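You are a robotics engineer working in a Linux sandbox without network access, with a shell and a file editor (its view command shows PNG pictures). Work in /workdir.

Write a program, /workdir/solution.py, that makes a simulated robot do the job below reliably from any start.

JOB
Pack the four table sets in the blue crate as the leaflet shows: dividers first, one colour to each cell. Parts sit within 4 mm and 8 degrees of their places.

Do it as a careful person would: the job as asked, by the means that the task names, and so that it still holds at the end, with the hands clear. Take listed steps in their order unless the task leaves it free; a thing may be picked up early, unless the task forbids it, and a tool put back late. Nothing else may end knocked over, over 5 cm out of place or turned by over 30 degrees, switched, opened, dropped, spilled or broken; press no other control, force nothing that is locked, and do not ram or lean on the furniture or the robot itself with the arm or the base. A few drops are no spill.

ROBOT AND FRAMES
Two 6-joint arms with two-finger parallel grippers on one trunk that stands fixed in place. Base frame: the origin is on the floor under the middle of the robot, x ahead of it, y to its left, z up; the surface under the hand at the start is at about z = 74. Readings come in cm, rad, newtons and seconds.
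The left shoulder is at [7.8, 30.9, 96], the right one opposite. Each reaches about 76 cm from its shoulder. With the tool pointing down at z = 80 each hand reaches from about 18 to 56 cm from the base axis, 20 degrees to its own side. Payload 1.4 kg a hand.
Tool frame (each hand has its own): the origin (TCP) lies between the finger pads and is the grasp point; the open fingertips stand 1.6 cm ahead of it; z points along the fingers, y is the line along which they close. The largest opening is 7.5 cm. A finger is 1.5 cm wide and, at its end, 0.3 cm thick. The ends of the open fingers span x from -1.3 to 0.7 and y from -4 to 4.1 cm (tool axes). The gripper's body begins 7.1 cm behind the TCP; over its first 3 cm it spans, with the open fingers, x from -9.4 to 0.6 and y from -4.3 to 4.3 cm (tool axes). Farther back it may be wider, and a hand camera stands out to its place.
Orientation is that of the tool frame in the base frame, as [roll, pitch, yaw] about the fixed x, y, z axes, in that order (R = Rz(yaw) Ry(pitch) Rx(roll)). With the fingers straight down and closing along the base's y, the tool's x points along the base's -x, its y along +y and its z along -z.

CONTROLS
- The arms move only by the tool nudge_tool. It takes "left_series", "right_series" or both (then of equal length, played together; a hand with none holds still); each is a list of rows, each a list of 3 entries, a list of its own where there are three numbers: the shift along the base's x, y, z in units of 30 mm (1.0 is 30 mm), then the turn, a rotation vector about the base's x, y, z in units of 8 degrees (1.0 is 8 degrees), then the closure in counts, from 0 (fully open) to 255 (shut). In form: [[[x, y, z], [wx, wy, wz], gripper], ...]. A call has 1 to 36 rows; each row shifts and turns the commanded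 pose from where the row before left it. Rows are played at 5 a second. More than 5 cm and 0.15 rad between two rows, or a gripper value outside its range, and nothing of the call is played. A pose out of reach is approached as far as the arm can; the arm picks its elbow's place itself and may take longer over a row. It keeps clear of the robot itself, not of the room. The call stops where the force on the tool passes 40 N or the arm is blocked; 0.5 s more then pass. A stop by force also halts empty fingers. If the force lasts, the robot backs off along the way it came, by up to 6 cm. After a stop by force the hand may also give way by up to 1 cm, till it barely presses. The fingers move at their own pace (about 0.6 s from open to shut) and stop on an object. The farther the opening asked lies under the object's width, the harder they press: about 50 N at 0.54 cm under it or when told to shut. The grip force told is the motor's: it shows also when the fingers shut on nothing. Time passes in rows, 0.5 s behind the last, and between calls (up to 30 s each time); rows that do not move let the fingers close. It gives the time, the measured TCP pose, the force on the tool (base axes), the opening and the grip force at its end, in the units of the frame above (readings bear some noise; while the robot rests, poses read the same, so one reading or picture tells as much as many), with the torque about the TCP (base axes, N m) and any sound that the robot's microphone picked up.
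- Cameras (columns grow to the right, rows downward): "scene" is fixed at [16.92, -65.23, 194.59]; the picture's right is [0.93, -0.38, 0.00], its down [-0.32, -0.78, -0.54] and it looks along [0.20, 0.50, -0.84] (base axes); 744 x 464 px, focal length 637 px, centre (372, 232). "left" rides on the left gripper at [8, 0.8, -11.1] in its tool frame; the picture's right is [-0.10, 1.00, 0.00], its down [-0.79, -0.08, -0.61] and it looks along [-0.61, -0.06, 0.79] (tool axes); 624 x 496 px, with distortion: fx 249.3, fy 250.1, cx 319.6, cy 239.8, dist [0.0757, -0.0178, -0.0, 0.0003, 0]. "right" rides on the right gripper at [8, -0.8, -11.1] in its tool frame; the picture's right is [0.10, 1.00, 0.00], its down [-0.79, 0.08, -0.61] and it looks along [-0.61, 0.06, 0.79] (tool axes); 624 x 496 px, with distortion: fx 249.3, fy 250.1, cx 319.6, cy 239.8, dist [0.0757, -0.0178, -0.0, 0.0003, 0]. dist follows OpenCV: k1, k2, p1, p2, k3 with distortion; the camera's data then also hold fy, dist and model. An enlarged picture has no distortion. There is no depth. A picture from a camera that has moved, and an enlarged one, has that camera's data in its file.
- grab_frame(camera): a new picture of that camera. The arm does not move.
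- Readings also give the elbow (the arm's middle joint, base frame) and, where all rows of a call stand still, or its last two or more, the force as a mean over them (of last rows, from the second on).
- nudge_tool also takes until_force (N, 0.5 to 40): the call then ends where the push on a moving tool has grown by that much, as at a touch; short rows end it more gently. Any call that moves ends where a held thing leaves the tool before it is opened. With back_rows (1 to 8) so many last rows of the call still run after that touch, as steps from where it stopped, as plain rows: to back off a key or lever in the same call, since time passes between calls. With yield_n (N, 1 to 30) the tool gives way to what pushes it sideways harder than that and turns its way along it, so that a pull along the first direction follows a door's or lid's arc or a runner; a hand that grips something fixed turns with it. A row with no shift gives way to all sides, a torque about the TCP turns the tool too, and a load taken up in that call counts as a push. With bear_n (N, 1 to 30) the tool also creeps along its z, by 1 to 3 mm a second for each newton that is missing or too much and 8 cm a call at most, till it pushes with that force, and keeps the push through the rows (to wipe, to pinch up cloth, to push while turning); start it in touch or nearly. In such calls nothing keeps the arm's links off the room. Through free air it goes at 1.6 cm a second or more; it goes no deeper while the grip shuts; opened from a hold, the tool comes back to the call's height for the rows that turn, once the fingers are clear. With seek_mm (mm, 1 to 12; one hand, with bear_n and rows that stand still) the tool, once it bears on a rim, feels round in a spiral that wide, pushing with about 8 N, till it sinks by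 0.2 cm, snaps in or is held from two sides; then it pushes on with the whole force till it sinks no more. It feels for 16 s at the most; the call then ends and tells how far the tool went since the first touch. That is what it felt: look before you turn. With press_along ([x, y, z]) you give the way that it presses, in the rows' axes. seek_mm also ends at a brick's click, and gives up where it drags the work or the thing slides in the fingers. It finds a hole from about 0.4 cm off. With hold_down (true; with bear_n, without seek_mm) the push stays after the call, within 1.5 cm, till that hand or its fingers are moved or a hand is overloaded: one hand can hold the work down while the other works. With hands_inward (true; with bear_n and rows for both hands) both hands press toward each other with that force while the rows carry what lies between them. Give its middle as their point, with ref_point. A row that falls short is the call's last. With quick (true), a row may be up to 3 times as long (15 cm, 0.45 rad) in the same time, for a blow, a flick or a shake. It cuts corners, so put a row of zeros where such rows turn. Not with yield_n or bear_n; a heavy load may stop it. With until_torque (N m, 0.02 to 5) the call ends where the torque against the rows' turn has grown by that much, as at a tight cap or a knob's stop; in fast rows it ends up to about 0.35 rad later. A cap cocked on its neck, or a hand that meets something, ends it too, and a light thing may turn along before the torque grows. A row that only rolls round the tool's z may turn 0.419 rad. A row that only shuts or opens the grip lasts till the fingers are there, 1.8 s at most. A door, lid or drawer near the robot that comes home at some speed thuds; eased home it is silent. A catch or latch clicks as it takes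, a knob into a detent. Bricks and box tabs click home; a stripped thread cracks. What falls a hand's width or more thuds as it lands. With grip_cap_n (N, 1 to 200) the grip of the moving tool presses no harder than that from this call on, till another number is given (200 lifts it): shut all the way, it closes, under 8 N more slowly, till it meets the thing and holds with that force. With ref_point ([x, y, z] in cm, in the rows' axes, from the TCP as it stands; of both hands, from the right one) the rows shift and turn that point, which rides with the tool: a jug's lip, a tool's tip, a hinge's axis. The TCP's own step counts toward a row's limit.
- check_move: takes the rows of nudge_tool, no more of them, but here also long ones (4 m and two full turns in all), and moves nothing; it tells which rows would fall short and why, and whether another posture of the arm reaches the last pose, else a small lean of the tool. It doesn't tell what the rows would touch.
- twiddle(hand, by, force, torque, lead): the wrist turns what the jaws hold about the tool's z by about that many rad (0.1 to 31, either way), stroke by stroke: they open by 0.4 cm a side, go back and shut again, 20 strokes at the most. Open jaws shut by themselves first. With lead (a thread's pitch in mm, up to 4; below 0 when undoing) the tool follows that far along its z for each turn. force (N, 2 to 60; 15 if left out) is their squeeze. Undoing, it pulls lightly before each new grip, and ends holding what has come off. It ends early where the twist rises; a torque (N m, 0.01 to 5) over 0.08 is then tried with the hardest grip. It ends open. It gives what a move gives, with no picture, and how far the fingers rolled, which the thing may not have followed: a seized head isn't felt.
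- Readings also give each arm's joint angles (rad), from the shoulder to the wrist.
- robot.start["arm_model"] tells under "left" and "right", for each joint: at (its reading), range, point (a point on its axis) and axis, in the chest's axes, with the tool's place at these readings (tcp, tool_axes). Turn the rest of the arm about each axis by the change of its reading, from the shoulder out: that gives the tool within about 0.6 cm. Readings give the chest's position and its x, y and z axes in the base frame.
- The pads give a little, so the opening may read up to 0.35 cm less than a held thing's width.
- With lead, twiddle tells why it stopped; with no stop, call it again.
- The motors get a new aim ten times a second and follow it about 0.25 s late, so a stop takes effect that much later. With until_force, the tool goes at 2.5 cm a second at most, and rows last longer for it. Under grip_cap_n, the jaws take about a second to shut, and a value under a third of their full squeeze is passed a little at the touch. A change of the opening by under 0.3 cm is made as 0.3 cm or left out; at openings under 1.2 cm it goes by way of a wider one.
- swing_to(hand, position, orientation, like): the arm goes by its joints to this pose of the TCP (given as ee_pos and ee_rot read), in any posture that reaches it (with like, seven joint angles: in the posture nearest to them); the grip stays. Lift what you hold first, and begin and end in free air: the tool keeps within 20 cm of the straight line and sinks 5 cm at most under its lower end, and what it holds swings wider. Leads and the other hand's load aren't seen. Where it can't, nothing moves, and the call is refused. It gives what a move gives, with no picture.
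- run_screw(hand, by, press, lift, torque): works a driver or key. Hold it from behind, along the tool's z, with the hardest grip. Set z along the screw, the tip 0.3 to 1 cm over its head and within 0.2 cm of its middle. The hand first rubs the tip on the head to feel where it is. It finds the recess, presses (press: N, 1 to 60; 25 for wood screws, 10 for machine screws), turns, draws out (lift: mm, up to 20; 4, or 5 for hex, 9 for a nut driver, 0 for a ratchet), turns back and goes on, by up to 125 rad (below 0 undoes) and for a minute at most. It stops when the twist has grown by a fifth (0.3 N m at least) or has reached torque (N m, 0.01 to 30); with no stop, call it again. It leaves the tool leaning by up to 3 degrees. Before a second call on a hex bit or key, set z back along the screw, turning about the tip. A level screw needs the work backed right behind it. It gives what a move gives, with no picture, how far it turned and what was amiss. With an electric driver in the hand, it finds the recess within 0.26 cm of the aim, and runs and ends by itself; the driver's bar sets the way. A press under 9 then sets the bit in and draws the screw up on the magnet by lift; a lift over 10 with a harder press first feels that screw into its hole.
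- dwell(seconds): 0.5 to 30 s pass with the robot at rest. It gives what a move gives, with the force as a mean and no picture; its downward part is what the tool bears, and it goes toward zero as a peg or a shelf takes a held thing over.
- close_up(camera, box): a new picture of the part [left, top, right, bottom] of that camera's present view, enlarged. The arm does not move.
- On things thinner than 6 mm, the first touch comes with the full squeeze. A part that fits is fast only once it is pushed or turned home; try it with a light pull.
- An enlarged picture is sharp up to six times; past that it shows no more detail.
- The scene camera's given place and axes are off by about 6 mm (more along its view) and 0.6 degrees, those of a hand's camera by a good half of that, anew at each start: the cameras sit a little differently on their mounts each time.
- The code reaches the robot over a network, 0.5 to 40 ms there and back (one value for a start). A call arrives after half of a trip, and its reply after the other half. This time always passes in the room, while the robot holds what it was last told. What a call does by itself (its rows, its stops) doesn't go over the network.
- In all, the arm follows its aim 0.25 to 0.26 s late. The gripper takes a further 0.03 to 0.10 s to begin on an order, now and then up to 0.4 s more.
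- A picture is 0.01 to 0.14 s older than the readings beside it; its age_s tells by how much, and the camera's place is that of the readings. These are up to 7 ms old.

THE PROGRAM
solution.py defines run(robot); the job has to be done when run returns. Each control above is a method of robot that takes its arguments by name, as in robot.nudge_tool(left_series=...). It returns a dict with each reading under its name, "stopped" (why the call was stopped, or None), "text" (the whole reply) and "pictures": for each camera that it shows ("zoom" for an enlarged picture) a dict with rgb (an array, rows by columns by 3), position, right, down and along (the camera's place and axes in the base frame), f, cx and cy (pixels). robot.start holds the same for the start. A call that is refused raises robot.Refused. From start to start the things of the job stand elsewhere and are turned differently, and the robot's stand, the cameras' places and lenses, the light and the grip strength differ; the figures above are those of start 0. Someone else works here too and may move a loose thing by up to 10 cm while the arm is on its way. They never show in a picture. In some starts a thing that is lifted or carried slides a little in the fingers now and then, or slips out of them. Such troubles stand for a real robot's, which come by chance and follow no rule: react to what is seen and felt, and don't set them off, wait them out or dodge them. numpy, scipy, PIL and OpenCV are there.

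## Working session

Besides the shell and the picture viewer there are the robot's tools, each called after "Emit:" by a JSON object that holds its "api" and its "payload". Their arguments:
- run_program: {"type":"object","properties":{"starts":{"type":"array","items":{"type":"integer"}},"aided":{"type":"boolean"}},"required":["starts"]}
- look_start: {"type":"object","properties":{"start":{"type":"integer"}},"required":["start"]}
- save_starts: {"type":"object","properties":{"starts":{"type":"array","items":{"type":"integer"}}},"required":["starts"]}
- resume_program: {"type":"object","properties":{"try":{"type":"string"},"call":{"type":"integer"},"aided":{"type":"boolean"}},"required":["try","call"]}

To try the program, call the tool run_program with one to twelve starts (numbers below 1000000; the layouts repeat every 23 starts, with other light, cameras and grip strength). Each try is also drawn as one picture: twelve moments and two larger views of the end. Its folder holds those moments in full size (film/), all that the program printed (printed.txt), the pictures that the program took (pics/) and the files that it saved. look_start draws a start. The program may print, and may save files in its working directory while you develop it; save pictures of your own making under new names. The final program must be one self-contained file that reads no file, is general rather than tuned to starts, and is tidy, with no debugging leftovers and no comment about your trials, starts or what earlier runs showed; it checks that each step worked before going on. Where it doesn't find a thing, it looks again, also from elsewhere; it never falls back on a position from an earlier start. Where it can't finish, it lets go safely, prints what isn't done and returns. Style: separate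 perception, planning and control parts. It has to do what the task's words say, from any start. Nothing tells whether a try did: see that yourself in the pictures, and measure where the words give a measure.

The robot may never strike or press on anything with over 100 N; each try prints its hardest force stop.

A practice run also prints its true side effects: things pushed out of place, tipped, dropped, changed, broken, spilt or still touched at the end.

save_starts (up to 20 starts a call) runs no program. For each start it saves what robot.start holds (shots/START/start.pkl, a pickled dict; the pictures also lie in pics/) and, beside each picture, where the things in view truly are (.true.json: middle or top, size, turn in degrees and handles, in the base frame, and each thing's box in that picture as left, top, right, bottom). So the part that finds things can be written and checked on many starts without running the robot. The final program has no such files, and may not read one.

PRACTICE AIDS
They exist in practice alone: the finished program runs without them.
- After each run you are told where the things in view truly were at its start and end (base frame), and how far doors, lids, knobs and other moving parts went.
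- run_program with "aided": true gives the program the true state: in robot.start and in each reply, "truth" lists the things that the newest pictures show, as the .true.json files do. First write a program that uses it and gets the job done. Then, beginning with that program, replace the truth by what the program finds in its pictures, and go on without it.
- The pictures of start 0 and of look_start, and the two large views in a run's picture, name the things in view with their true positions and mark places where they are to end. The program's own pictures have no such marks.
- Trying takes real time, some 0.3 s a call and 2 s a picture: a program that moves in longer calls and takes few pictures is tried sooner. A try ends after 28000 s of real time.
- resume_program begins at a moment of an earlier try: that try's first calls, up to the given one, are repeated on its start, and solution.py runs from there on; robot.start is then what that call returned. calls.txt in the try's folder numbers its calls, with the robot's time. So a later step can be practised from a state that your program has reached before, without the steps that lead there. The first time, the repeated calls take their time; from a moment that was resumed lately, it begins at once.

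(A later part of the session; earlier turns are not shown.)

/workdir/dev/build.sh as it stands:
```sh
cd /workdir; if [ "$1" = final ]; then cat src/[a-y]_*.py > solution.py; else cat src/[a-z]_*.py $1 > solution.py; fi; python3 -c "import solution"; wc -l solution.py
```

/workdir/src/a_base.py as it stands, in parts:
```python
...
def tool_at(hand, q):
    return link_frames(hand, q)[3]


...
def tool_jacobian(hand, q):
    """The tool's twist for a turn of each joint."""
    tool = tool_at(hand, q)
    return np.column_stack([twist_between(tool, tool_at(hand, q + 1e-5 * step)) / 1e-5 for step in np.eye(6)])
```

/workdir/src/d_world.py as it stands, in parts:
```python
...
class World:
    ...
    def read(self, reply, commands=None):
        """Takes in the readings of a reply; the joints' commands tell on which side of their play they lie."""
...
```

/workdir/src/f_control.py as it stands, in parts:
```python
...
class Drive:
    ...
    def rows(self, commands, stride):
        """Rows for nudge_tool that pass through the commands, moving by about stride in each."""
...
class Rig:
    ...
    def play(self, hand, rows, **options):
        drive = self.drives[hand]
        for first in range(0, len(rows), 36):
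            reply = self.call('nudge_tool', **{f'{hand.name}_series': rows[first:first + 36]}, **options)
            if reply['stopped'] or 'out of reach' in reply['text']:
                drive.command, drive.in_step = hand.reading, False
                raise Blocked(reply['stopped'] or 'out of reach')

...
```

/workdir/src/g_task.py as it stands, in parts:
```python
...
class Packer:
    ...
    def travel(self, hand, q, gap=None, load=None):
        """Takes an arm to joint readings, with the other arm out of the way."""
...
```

View /workdir/dev/a.png

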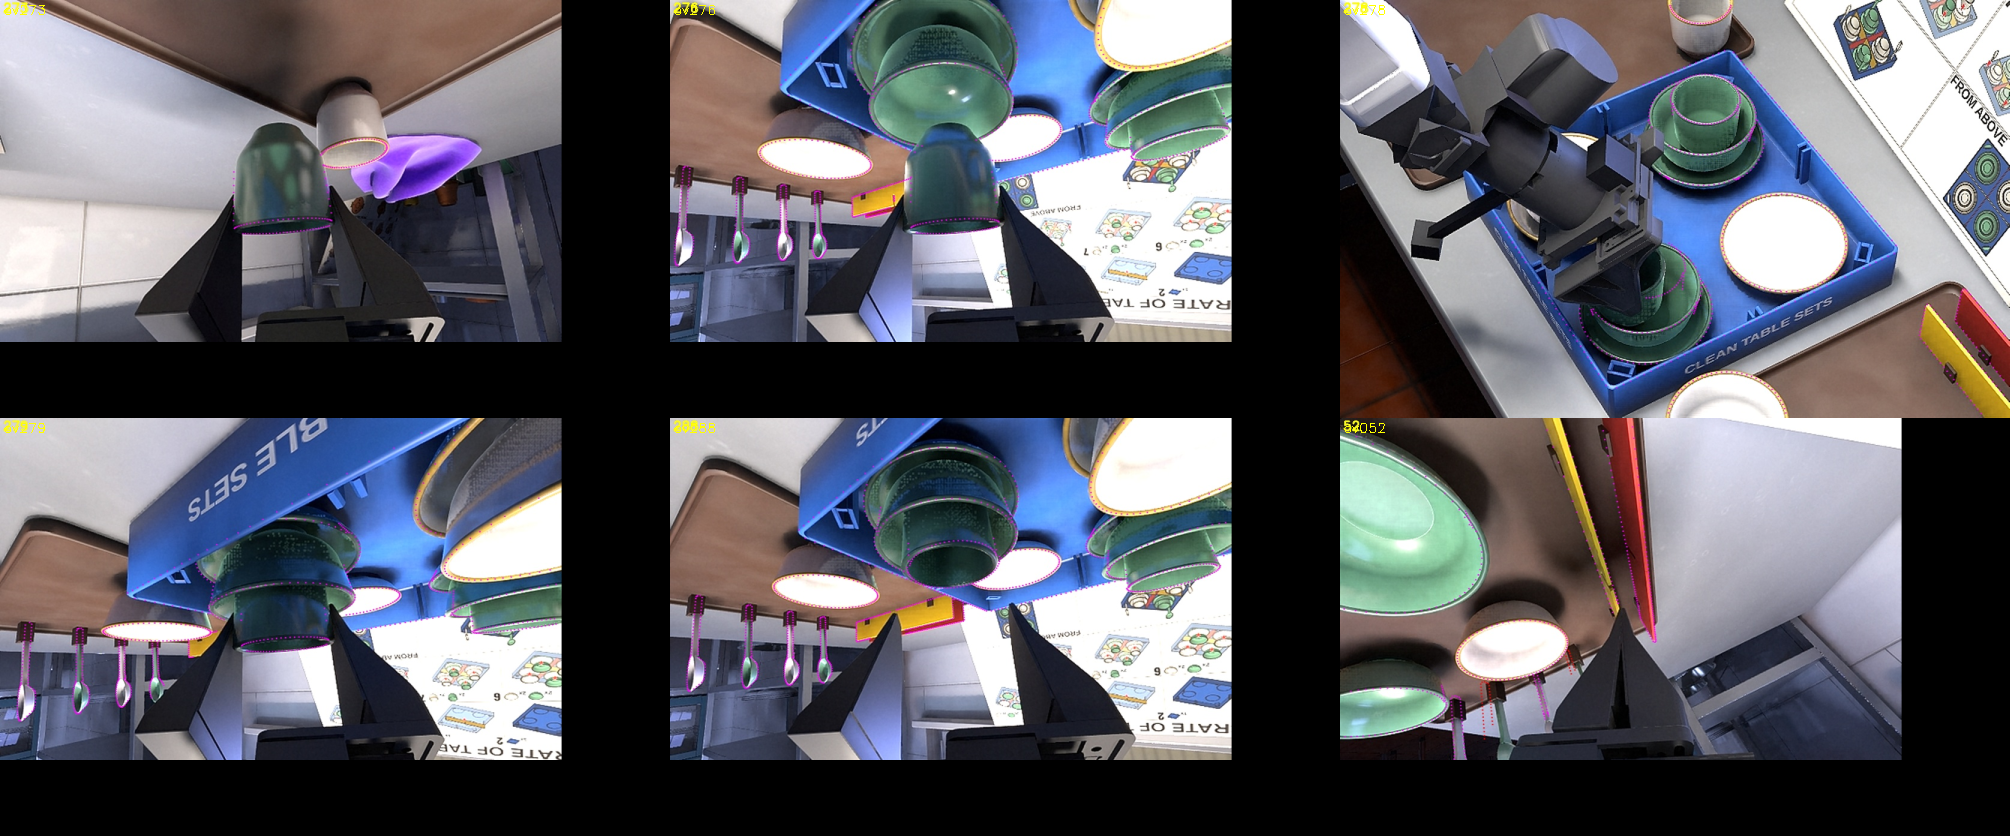

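```bash
cd /workdir; cat > dev/x2.py <<'E'
def _pack(p):
    h=p.world.hands['right']; rig=p.rig; d=rig.drives[h]
    rec=[]
    def st(dq,dith):
        c=d.command+dq; rows=[]
        for k in (1,-1,1,-1,0,0): rows+=d.rows([c+k*dith*np.eye(6)[5]],9)
        rig.play(h,rows); r=_S['reply']; rec.append((dith,d.command.copy(),h.reading.copy(),np.array(r['right_force']),np.array(r['right_moment'])))
    for dith in (0,.008,.03):
        p.travel(h,np.array([-0.3,1.0,0.6,1.2,1.5,0.2])); st(h.reading-d.command,dith)
        for s in (1,1,1,1,-1,-1,-1,-1,-1,-1,-1,-1,1,1,1,1,4,-8,8,-4): st(s*.008*np.eye(6)[3],dith)
    _pk.dump(rec,open('stair.pkl','wb'))
Packer.pack=_pack
E
sh dev/build.sh dev/x2.py
cat > dev/t9.py <<'E'
exec(open('/workdir/dev/h.py').read())
r=pickle.load(open(sorted(glob.glob('/workdir/runs/*/stair.pkl'))[-1],'rb'))
for i,(d,c,q,F,M) in enumerate(r):
    if i%21==0: c0=c; print(d)
    T=tool_at('right',q);J=tool_jacobian('right',q); tau=-J.T@np.r_[T[:3,:3].T@F/100,T[:3,:3].T@M]
    print('%4.0f |'%((c-c0)[3]*1000),' '.join('%4.0f'%v for v in (q-c0)[1:4]*1000),'|',' '.join('%5.2f'%v for v in tau[1:4]),end='\n' if i%3==2 else '    ')
E
```

```text
1715 solution.py
```

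Emit:
{"api": "run_program", "payload": {"starts": [3], "aided": true}}

```text
start 3: the program ran to its end; ended at 121 s after 69 calls; force stops 0; side effects: none; picture: runs/014_start3/film.png
truly, at the start (base frame, cm): blue crate middle [39.5, 7.0, 76.3], turned -90.0 degrees; yellow divider middle [51.5, -24.0, 76.5], turned -90.0 degrees; red divider middle [54.8, -24.0, 76.5], turned -90.0 degrees; white side dish middle [29.7, 44.2, 75.6], turned -90.0 degrees; white soup bowl middle [29.5, -14.5, 76.7], turned -90.0 degrees; white tasting cup middle [52.5, 48.5, 77.2], turned -90.0 degrees; white soup spoon middle [28.0, -36.8, 80.7], turned -90.0 degrees; green side dish middle [29.7, 30.7, 75.6], turned -90.0 degrees; green soup bowl middle [29.5, -26.3, 76.7], turned -90.0 degrees; green tasting cup middle [52.5, 40.7, 77.2], turned -90.0 degrees; green soup spoon middle [33.6, -36.8, 80.7], turned -90.0 degrees; white side dish middle [42.2, 44.2, 75.6], turned -90.0 degrees; white soup bowl middle [41.7, -26.3, 76.7], turned -90.0 degrees; white tasting cup middle [52.5, 25.1, 77.2], turned -90.0 degrees; white soup spoon middle [39.2, -36.8, 80.7], turned -90.0 degrees; green side dish middle [42.2, 30.7, 75.6], turned -90.0 degrees
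truly, at the end (base frame, cm): blue crate middle [39.5, 7.0, 76.3], turned -90.0 degrees; yellow divider middle [51.5, -24.0, 76.5], turned -90.0 degrees; red divider middle [54.8, -24.0, 76.5], turned -90.0 degrees; white side dish middle [29.7, 44.2, 75.6], turned -90.0 degrees; white soup bowl middle [29.5, -14.5, 76.7], turned -90.0 degrees; white tasting cup middle [52.5, 48.5, 77.2], turned -90.0 degrees; white soup spoon middle [28.0, -36.8, 80.7], turned -90.0 degrees; green side dish middle [29.7, 30.7, 75.6], turned -90.0 degrees; green soup bowl middle [29.5, -26.3, 76.7], turned -90.0 degrees; green tasting cup middle [52.5, 40.7, 77.2], turned -90.0 degrees; green soup spoon middle [33.6, -36.8, 80.7], turned -90.0 degrees; white side dish middle [42.2, 44.2, 75.6], turned -90.0 degrees; white soup bowl middle [41.7, -26.3, 76.7], turned -90.0 degrees; white tasting cup middle [52.5, 25.1, 77.2], turned -90.0 degrees; white soup spoon middle [39.2, -36.8, 80.7], turned -90.0 degrees; green side dish middle [42.2, 30.7, 75.6], turned -90.0 degrees
real 141 s cpu 1
```

```bash
cd /workdir; python3 dev/t9.py
```

```text
0
   0 |   -4    7   -4 |  1.34  1.51  1.16       8 |   -3    7   -2 |  0.06 -0.15 -0.25      16 |    1   -6   20 | -2.56 -3.40 -2.98
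  24 |   -2    1   17 |  0.18  0.29  0.29      32 |   -1   -3   29 | -1.36 -1.93 -1.74      24 |   -1   -3   28 | -1.16 -1.66 -1.52
  16 |   -1   -2   28 | -0.47 -0.69 -0.67       8 |    0   -5   29 | -1.37 -2.11 -2.04       0 |    1   -7   28 | -1.85 -2.68 -2.51
  -8 |   -4    3   -4 |  2.03  2.40  1.92     -16 |   -2    0   -5 |  0.45  0.28  0.04     -24 |   -3    3  -21 |  1.25  1.59  1.32
 -32 |   -1   -2  -18 | -0.35 -0.83 -0.94     -24 |    3  -18  -15 | -2.78 -3.64 -3.21     -16 |   -2   -4  -19 |  0.80  0.75  0.49
  -8 |    2  -12   -2 | -1.86 -3.09 -3.06       0 |   -2   -0   -7 |  0.18  0.23  0.19      32 |   -2   -1   20 |  0.27  0.19  0.10
 -32 |   -2   -0  -14 |  0.48  0.64  0.54      32 |    1   -6   30 | -1.85 -2.27 -1.88       0 |    3  -24   32 | -1.18 -2.04 -2.13
0.008
   0 |   -4    5   -2 | -0.27 -0.56 -0.62       8 |   -2    3   -1 | -0.80 -1.20 -1.16      16 |   -2    2    8 | -1.96 -2.19 -1.73
  24 |   -6   15   19 |  1.03  1.43  1.30      32 |   -4   18   21 | -1.28 -1.44 -1.12      24 |   -4   17   20 | -1.01 -1.38 -1.26
  16 |   -4   15   20 | -1.08 -1.42 -1.28       8 |    1  -22   26 | -1.52 -2.27 -2.24       0 |    0  -19   14 | -0.26 -0.83 -1.05
  -8 |   -1  -16   12 |  0.60  0.21 -0.16     -16 |   -2   -1   -9 | -0.82 -1.12 -1.05     -24 |   -1   -4   -8 | -0.99 -1.59 -1.62
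 -32 |   -1   -4  -18 | -0.71 -1.07 -1.07     -24 |    1  -15  -16 | -0.87 -1.34 -1.33     -16 |   -5   13  -22 |  0.79  0.94  0.77
  -8 |    1   -2  -10 | -2.43 -3.30 -3.03       0 |   -2    3  -12 | -0.70 -0.93 -0.83      32 |   -3    5   17 | -0.05 -0.04 -0.00
 -32 |   -2    3  -27 | -0.08 -0.49 -0.66      32 |   -2    3   19 | -0.21 -0.42 -0.44       0 |   -3    6    3 |  0.03  0.22  0.28
0.03
   0 |    1   -1    1 | -0.10 -0.17 -0.19       8 |    3   -4    4 | -1.09 -1.58 -1.49      16 |    2   -4   14 | -0.28 -0.60 -0.67
  24 |    4   -6   23 | -1.67 -2.39 -2.26      32 |    2   -7   28 |  0.28  0.30  0.24      24 |    1   -5   27 |  0.83  0.86  0.63
  16 |    3   -8   27 | -0.69 -0.63 -0.43       8 |    1   -2   14 |  1.95  2.21  1.77       0 |    2   -1    9 | -0.35 -0.56 -0.57
  -8 |    1   -0    2 |  0.47  0.64  0.55     -16 |    0   -0  -12 |  1.27  1.89  1.80     -24 |    4   -8   -9 | -1.26 -1.89 -1.85
 -32 |    3   -6  -18 | -0.85 -1.38 -1.41     -24 |    4   -7  -17 | -1.45 -1.67 -1.37     -16 |    1   -2  -19 |  0.16  0.41  0.48
  -8 |    6  -26    0 | -0.28 -0.51 -0.55       0 |    4  -22    1 |  0.47  0.64  0.61      32 |    2  -14   38 | -0.27 -0.40 -0.37
 -32 |    2  -13  -19 |  1.52  1.88  1.61      32 |    6  -19   35 | -1.31 -1.90 -1.82       0 |    5  -19   16 | -0.21 -0.72 -0.91
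```

```bash
cd /workdir && wc -l src/* dev/* && cat dev/build.sh && cat src/a_base.py src/b_shapes.py
```

```text
     172 src/a_base.py
     210 src/b_shapes.py
     293 src/c_perception.py
     346 src/d_world.py
     231 src/e_planning.py
     152 src/f_control.py
     208 src/g_task.py
      91 src/z_dev.py
       2 dev/T11.npy
       0 dev/V.pkl
    5582 dev/a.png
      15 dev/an.py
   16122 dev/b.png
       1 dev/build.sh
    4190 dev/cal.pkl
      27 dev/cal.py
      31 dev/cal2.py
      37 dev/e.py
      23 dev/fr.py
      13 dev/fr2.py
      37 dev/geo.py
       6 dev/geo2.py
      49 dev/geo3.py
      13 dev/geo4.py
      27 dev/geo5.py
      35 dev/h.py
      17 dev/k0.py
      14 dev/leaf.py
   18170 dev/leaflet.png
       1 dev/lg.sh
     107 dev/lib0.py
       5 dev/rep.py
      31 dev/rp.py
      21 dev/sheet.py
   18078 dev/sheet0.png
   17402 dev/sheet1.png
      15 dev/t1.py
      14 dev/t10.py
      38 dev/t2.py
       8 dev/t3.py
      33 dev/t4.py
      50 dev/t5.py
      24 dev/t6.py
      17 dev/t7.py
      15 dev/t8.py
       6 dev/t9.py
      12 dev/tile.py
      19 dev/unw.py
      65 dev/vis0.py
       5 dev/x1.py
      12 dev/x2.py
      17 dev/x3.py
   82109 total
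cd /workdir; if [ "$1" = final ]; then cat src/[a-y]_*.py > solution.py; else cat src/[a-z]_*.py $1 > solution.py; fi; python3 -c "import solution"; wc -l solution.py
"""Pack four table sets into the blue crate as the leaflet shows.

GEOMETRY    poses, the arms' kinematics, and the shapes of the hand and of the parts
PERCEPTION  finds things in pictures, and tracks them together with the arms' own errors
PLANNING    chooses the arm, the grasp and free paths
CONTROL     drives the soft joints to true poses
TASK        the leaflet's steps, each one checked

Lengths are in cm and angles in rad. A pose is a 4 x 4 matrix. A twist is a small change of a pose in
its own axes: a shift, then a rotation vector.
"""
import itertools
import math
from collections import Counter, namedtuple

import cv2
import numpy as np
from scipy.ndimage import gaussian_filter1d, maximum_filter1d
from scipy.spatial import ConvexHull, KDTree
from scipy.spatial.transform import Rotation

# ======================================================================================================
# GEOMETRY
# ======================================================================================================

DEG = math.pi / 180
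X, Y, Z = np.eye(3)
TABLE_Z = 74.0
TRAY_Z = TABLE_Z + 0.4


def shift(x=0.0, y=0.0, z=0.0):
    pose = np.eye(4)
    pose[:3, 3] = x, y, z
    return pose


def turn(axis, angle):
    """A rotation about the axis named 'x', 'y' or 'z'."""
    i, j = {'x': (1, 2), 'y': (2, 0), 'z': (0, 1)}[axis]
    pose = np.eye(4)
    pose[i, i] = pose[j, j] = math.cos(angle)
    pose[j, i] = math.sin(angle)
    pose[i, j] = -pose[j, i]
    return pose


def inverse(pose):
    result = np.eye(4)
    result[:3, :3] = pose[:3, :3].T
    result[:3, 3] = -pose[:3, 3] @ pose[:3, :3]
    return result


def from_twist(twist):
    pose = shift(*twist[:3])
    pose[:3, :3] = cv2.Rodrigues(np.array(twist[3:], float))[0]
    return pose


def rotation_vector(matrix):
    skew = np.array([matrix[2, 1] - matrix[1, 2], matrix[0, 2] - matrix[2, 0], matrix[1, 0] - matrix[0, 1]]) / 2
    sine, cosine = math.sqrt(skew @ skew), (matrix[0, 0] + matrix[1, 1] + matrix[2, 2] - 1) / 2
    if cosine < -0.99:
        return Rotation.from_matrix(matrix[:3, :3]).as_rotvec()
    return skew * math.atan2(sine, cosine) / sine if sine > 1e-12 else skew


def twist_between(start, end):
    change = inverse(start) @ end
    return np.concatenate([change[:3, 3], rotation_vector(change)])


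def apply(pose, points):
    return np.asarray(points) @ pose[:3, :3].T + pose[:3, 3]


def moved(pose, vector):
    """The pose shifted by a vector that is given in the parent's axes."""
    return shift(*vector) @ pose


def unit(vectors):
    return vectors / (np.linalg.norm(vectors, axis=-1, keepdims=True) + 1e-12)


def ramp(value, zero, one):
    return np.clip((value - zero) / (one - zero), 0, 1)


def tilt_of(pose):
    return math.acos(min(1.0, max(-1.0, pose[2, 2])))


# ------------------------------------------------------------------------------------------------------
# Kinematics: base turn, shoulder, elbow, wrist pitch, wrist yaw, roll
# ------------------------------------------------------------------------------------------------------

HANDS = ('left', 'right')
SIDE = {'left': 1, 'right': -1}
JOINT_LOW = np.array([-2.48, -1.43, 0.36, -1.43, 0.14, -1.95])
JOINT_HIGH = np.array([2.91, 1.95, 2.95, 1.43, 3.0, 1.95])
SHOULDER_OFFSET, UPPER_ARM, FOREARM, WRIST_LINK = 2.0, 26.4, (24.5, 0.0, 6.0), 7.4
WRIST_TO_TOOL = turn('y', math.pi / 2) @ shift(4.4, 0, 16.63)
TOOL_TO_WRIST = inverse(WRIST_TO_TOOL)


def arm_base(hand):
    return np.array([6.0, 30.0 * SIDE[hand], 96.0])


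def link_frames(hand, q):
    """The poses of the upper arm, the forearm, the wrist link and the tool."""
    side = SIDE[hand]
    upper = shift(*arm_base(hand)) @ turn('z', -side * q[0]) @ shift(SHOULDER_OFFSET) @ turn('y', q[1])
    fore = upper @ shift(z=UPPER_ARM) @ turn('y', q[2] - math.pi / 2)
    wrist = fore @ shift(*FOREARM) @ turn('y', q[3])
    flange = wrist @ shift(WRIST_LINK) @ turn('z', side * (q[4] - math.pi / 2)) @ turn('x', -side * q[5])
    return upper, fore, wrist, flange @ WRIST_TO_TOOL


def tool_at(hand, q):
    return link_frames(hand, q)[3]


def joints_for(hand, tool):
    """The joint angles that give a tool pose, whatever their limits; None if it is too far away."""
    side = SIDE[hand]
    flange = tool @ TOOL_TO_WRIST
    centre = flange[:3, 3] - arm_base(hand)
    azimuth = math.atan2(centre[1], centre[0])
    in_plane = turn('z', -azimuth) @ flange
    yaw = math.asin(min(1.0, max(-1.0, in_plane[1, 0])))
    pitch = math.atan2(-in_plane[2, 0], in_plane[0, 0])
    out = math.hypot(centre[0], centre[1]) - SHOULDER_OFFSET - WRIST_LINK * math.cos(pitch)
    up = centre[2] + WRIST_LINK * math.sin(pitch)
    forearm = math.hypot(*FOREARM)
    cosine = (out ** 2 + up ** 2 - UPPER_ARM ** 2 - forearm ** 2) / (2 * UPPER_ARM * forearm)
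    if abs(cosine) > 1:
        return None
    bend = math.acos(cosine)
    shoulder = math.atan2(out, up) - math.atan2(forearm * math.sin(bend), UPPER_ARM + forearm * cosine)
    elbow = bend + math.atan2(FOREARM[2], FOREARM[0])
    roll = turn('z', -yaw) @ turn('y', -pitch) @ in_plane
    return np.array([-side * azimuth, shoulder, elbow, pitch - shoulder - elbow + math.pi / 2,
                     math.pi / 2 + side * yaw, -side * math.atan2(roll[2, 1], roll[1, 1])])


def joint_room(q):
    """How far the joints are from their nearest limit; negative beyond it or out of reach."""
    return -1.0 if q is None else min((q - JOINT_LOW).min(), (JOINT_HIGH - q).min())


def gravity_torques(hand, q):
    """The torque (N m) that the arm's own weight puts on each joint."""
    upper, fore, wrist, tool = link_frames(hand, q)
    pivots = [upper[:3, 3], fore[:3, 3], wrist[:3, 3], apply(wrist, WRIST_LINK * X)]
    axes = [upper[:3, 1]] * 3 + [SIDE[hand] * wrist[:3, 2]]
    centres = np.array([(pivots[0] + pivots[1]) / 2, (pivots[1] + pivots[2]) / 2, pivots[3],
                        pivots[3] + 6.4 * tool[:3, 2]])
    weights = 0.0981 * np.array([1.47, 0.98, 0.47, 1.1])
    torques = np.zeros(6)
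    for i, (pivot, axis) in enumerate(zip(pivots, axes)):
        lever = weights[i:] @ (centres[i:] - pivot)
        torques[i + 1] = lever[0] * axis[1] - lever[1] * axis[0]
    return torques


def tool_jacobian(hand, q):
    """The tool's twist for a turn of each joint."""
    tool = tool_at(hand, q)
    return np.column_stack([twist_between(tool, tool_at(hand, q + 1e-5 * step)) / 1e-5 for step in np.eye(6)])


# ------------------------------------------------------------------------------------------------------
# Shapes. The origin of a thing is the middle of its foot, with z up.
# ------------------------------------------------------------------------------------------------------

# What an edge looks like: the end of the thing's colour, a thin rim, or a step into shade.
BORDER, BEAD, SHADE = range(3)
BEAD_RADIUS = 0.15

# Points on visible edges, each with the outward normal of the plane through the edge and the eye.
Outline = namedtuple('Outline', 'points normals looks')


def joined(outlines):
    return Outline(*(np.concatenate(column) for column in zip(*outlines)))


def box(x, y, z):
    return np.array(list(itertools.product(x, y, z)), float)


def circle(count):
    angles = np.arange(count) * 2 * math.pi / count
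    return np.stack([np.cos(angles), np.sin(angles), np.zeros(count)], axis=1)


def behind(points, triangles, slack):
    """Which points lie more than slack behind a triangle, as seen from the origin."""
    first, second, third = triangles.transpose(1, 0, 2)
    duals = np.stack([np.cross(second, third), np.cross(third, first), np.cross(first, second)])
    volumes = (duals[0] * first).sum(axis=1)
    weights = (duals / np.where(abs(volumes) < 1e-9, np.inf, volumes)[:, None]) @ points.T
    distances = np.linalg.norm(points, axis=1)
    return ((weights > 0).all(axis=0) & (weights.sum(axis=0) * (distances - slack) > distances)).any(axis=0)


class Solid:
    """A convex body."""

    def __init__(self, points):
        hull = ConvexHull(points)
        self.corners = points[hull.vertices]
        self.low, self.high = points.min(axis=0), points.max(axis=0)
        self.planes = np.unique(hull.equations.round(5), axis=0)
        self.triangles = points[hull.simplices]
        normals = hull.equations[:, :3]
        self.creases = [(points[np.delete(hull.simplices[face], k)], normals[[face, other]])
                        for (face, k), other in np.ndenumerate(hull.neighbors)
                        if face < other and normals[face] @ normals[other] < 0.9999]

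    def crease_points(self, spacing):
        """Points along the edges, with the edge's direction and the normals of its two faces."""
        for (start, end), faces in self.creases:
            count = math.ceil(np.linalg.norm(end - start) / spacing)
            for i in range(count):
                yield start + (end - start) * (i + 0.5) / count, unit(end - start), faces

    def distance(self, points, limit):
        """The distance to the nearest point, up to a limit; negative if a point is inside."""
        near = points[((points > self.low - limit) & (points < self.high + limit)).all(axis=1)]
        return (near @ self.planes[:, :3].T + self.planes[:, 3]).max(axis=1).min(initial=limit)


class Shape:
    """A union of convex bodies."""

    def __init__(self, pieces):
        self.solids = [Solid(piece) for piece in pieces]
        self.corners = np.concatenate([solid.corners for solid in self.solids])
        self.triangles = np.concatenate([solid.triangles for solid in self.solids])
        creases = [entry for solid in self.solids for entry in solid.crease_points(0.45)]
        self.edge_points, self.edge_directions, self.edge_faces = (np.array(column) for column in zip(*creases))
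        points = np.concatenate([self.corners, self.edge_points])
        self.cloud = points[np.unique((points / 0.3).round(), axis=0, return_index=True)[1]]
        self.middle = (self.corners.min(axis=0) + self.corners.max(axis=0)) / 2
        self.radius = np.linalg.norm(self.corners - self.middle, axis=1).max()

    def outline(self, eye):
        rays = self.edge_points - eye
        facing = np.einsum('nfi,ni->nf', self.edge_faces, rays)
        rim = facing[:, 0] * facing[:, 1] < 0
        rim &= abs((unit(rays) * self.edge_directions).sum(axis=1)) < 0.97
        normals = unit(np.cross(self.edge_directions[rim], rays[rim]))
        normals *= np.sign((normals * self.edge_faces[rim].sum(axis=1)).sum(axis=1))[:, None]
        free = ~behind(rays[rim] + 0.05 * normals, self.triangles - eye, -1e3)
        return Outline(self.edge_points[rim][free], normals[free], np.full(free.sum(), BORDER))

    def surface_points(self, count):
        """Points spread evenly over the surface."""
        random = np.random.default_rng(0)
        sides = self.triangles[:, 1:] - self.triangles[:, :1]
        areas = np.cumsum(np.linalg.norm(np.cross(sides[:, 0], sides[:, 1]), axis=1))
        chosen = self.triangles[np.searchsorted(areas, (np.arange(count) + 0.5) / count * areas[-1])]
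        return np.einsum('nk,nki->ni', random.dirichlet([2, 2, 2], count), chosen)


class Vessel(Shape):
    """A dish, bowl or cup: a turned wall, given as (radius, height) pairs, under a beaded rim."""

    def __init__(self, wall, rim):
        self.wall = np.array(wall, float)
        self.rim_radius, self.rim_z = rim
        profile = wall[:-1] + [(self.rim_radius + BEAD_RADIUS, self.rim_z + BEAD_RADIUS / 2)]
        super().__init__([np.concatenate([radius * circle(28) + z * Z for radius, z in profile])])

    def rim_points(self, count):
        return self.rim_radius * circle(count) + self.rim_z * Z

    def outline(self, eye):
        return joined([self.rim_outline(eye, False), self.wall_outline(eye)])

    def rim_outline(self, eye, painted):
        """The bead; unless it is painted, its outer side stands for it where no wall shows beyond."""
        radial, points = circle(72), self.rim_points(72)
        normals = unit(np.cross(points - eye, np.cross(Z, radial))) * np.sign(eye[2] - self.rim_z)
        widening, rise = unit(self.wall[-1] - self.wall[-2])
        border = (unit(eye - points) * (rise * radial - widening * Z)).sum(axis=1) < (-2 if painted else 0.03)
        return Outline(points + BEAD_RADIUS * normals * border[:, None], normals, np.where(border, BORDER, BEAD))

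    def wall_outline(self, eye):
        """The two flanks of the upper wall."""
        widening, rise = unit(self.wall[-1] - self.wall[-2])
        radii, heights = np.linspace(self.wall[-2], self.wall[-1], 10)[1:-1].T
        cosine = (radii[0] + widening / rise * (eye[2] - heights[0])) / math.hypot(eye[0], eye[1])
        points, normals = [], []
        for sign in (-1, 1) if abs(cosine) < 0.8 else ():
            radial = turn('z', math.atan2(eye[1], eye[0]) + sign * math.acos(cosine))[:3, 0]
            points += [radius * radial + z * Z for radius, z in zip(radii, heights)]
            normals += [rise * radial - widening * Z] * len(radii)
        return Outline(np.reshape(points, (-1, 3)), np.reshape(normals, (-1, 3)), np.full(len(points), BORDER))


class Crate(Shape):
    """The crate, with a slot in the middle of each wall and a pocket in each corner."""
    HALF, HEIGHT, FLOOR, CELL, POCKET, POCKET_TOP = 13.1, 4.6, 0.4, 6.475, 11.05, 3.4

    def __init__(self):
        wall = box((self.HALF - 0.3, self.HALF), (-self.HALF, self.HALF), (0, self.HEIGHT))
        slot = box((12.0, 12.8), (-0.5, 0.5), (0, self.HEIGHT))
        pocket = apply(shift(self.POCKET, self.POCKET) @ turn('z', 45 * DEG),
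                       box((-0.6, 0.6), (-0.95, 0.95), (0, self.POCKET_TOP)))
        floor = box((-self.HALF, self.HALF), (-self.HALF, self.HALF), (0, self.FLOOR))
        super().__init__([floor] + [apply(turn('z', quarter * 90 * DEG), piece)
                                    for quarter in range(4) for piece in (wall, slot, pocket)])

    def outline(self, eye):
        """The outer side of the walls' rounded tops."""
        rounding, sides = 0.12, []
        for outward in circle(4):
            along = np.cross(Z, outward)
            points = ((self.HALF - rounding) * outward + (self.HEIGHT - rounding) * Z
                      + np.linspace(-12.5, 12.5, 44)[:, None] * along)
            normals = unit(np.cross(points - eye, along))
            if eye @ outward > self.HALF + 0.06 * eye[2]:
                sides.append(Outline(points + rounding * (0.87 * outward + 0.5 * Z), normals, np.full(44, SHADE)))
            else:
                sides.append(Outline(points + rounding * normals, normals, np.full(44, BORDER)))
        return joined(sides)


def divider_shape(bridge):
    """A strip along x; bridge is the range of heights that its notch leaves standing."""
    sides = (-0.15, 0.15)
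    return Shape([box((-12.7, -0.21), sides, (0, 4.2)), box((0.21, 12.7), sides, (0, 4.2)),
                  box((-0.21, 0.21), sides, bridge)])


def spoon_shape():
    """A spoon that stands on its handle, with its hollow toward -x."""
    ring = np.roll(circle(20), 1, axis=1)
    head = np.concatenate([ring * (0, width, length) + (depth, 0, 10.2)
                           for depth, width, length in ((-0.2, 1.9, 2.4), (0.0, 1.9, 2.4), (0.9, 1.1, 1.3))])
    neck = np.concatenate([box((-0.2, 0.2), (-0.55, 0.55), (7.0,)), box((-0.2, 0.2), (-0.78, 0.78), (8.0,))])
    return Shape([box((-0.2, 0.2), (-0.55, 0.55), (0, 7.0)), neck, head])


CRATE = Crate()
DIVIDERS = {'yellow': divider_shape((0, 2.1)), 'red': divider_shape((2.1, 4.2))}
SHAPES = {'crate': CRATE, 'spoon': spoon_shape(),
          'dish': Vessel([(3.0, 0), (4.47, 1.2), (5.12, 2.2)], (5.05, 2.25)),
          'bowl': Vessel([(2.1, 0), (3.4, 1.2), (4.05, 2.4), (4.42, 4.5)], (4.35, 4.55)),
          'cup': Vessel([(1.55, 0), (2.3, 0.9), (2.6, 1.8), (2.8, 5.4)], (2.75, 5.45))}

# A finger's sections from its tip back: z, the x of its slanted side, and the y of its inner and outer face.
FINGER_SECTIONS = ((1.51, -0.58, 0.03, 0.26), (0.0, -1.91, 0.03, 0.54), (-1.2, -2.97, 0.1, 0.77),
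                   (-2.65, -4.3, 0.19, 1.38), (-4.35, -6.8, 0.27, 2.09), (-5.1, -9.4, 0.3, 2.4),
                   (-6.1, -9.4, 0.3, 2.45))
FINGER_FRONT, FULL_GAP = 0.49, 7.5


def finger_shape(sign, sections, margin=0.0):
    """The finger on one side of the tool's y, with the jaws shut."""
    slices = [box((back - margin, FINGER_FRONT + margin), (sign * (inner - margin), sign * (outer + margin)),
                  (z + margin,)) for z, back, inner, outer in sections]
    return Shape([np.concatenate(pair) for pair in zip(slices, slices[1:])])


FINGERS = {sign: finger_shape(sign, FINGER_SECTIONS) for sign in (-1, 1)}
FINGER_COVERS = {sign: finger_shape(sign, FINGER_SECTIONS, 0.15) for sign in (-1, 1)}
PALM = Shape([box((-9.6, 0.8), (-4.5, 4.5), (-8.8, -6.1)), box((-7.4, -1.4), (-3, 3), (-19.5, -8.8))])
HAND_CAMERA = {hand: Shape([box((7.2, 10.6), (0.9 * side - 1.4, 0.9 * side + 1.4), (-13.9, -10.5)),
                            box((-1.4, 7.2), (-0.5 * side, 1.3 * side), (-14.5, -11.7))])
               for hand, side in SIDE.items()}
ARM_LINKS = (Shape([box((-4.5, 4.5), (-5, 5), (-4, UPPER_ARM + 4.5))]),
             Shape([np.concatenate([box((-4, 5), (-4.5, 4.5), (-4, 9.5)), box((28,), (-3.5, 3.5), (2.5, 9.5))])]),
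             Shape([np.concatenate([box((-3,), (-3.5, 3.5), (-3, 5)), box((4, 11), (-3.5, 3.5), (-3.5, 10))])]))
SHELF = (-8.0, 18.0), (-44.5, 44.5), (81.0, 88.0)
TRUNK = Shape([box(*SHELF), np.concatenate([3.3 * circle(8) + (-4, 0, z) for z in (88, 145)]),
               box((-8, 3), (-10, 10), (143, 153))])
```

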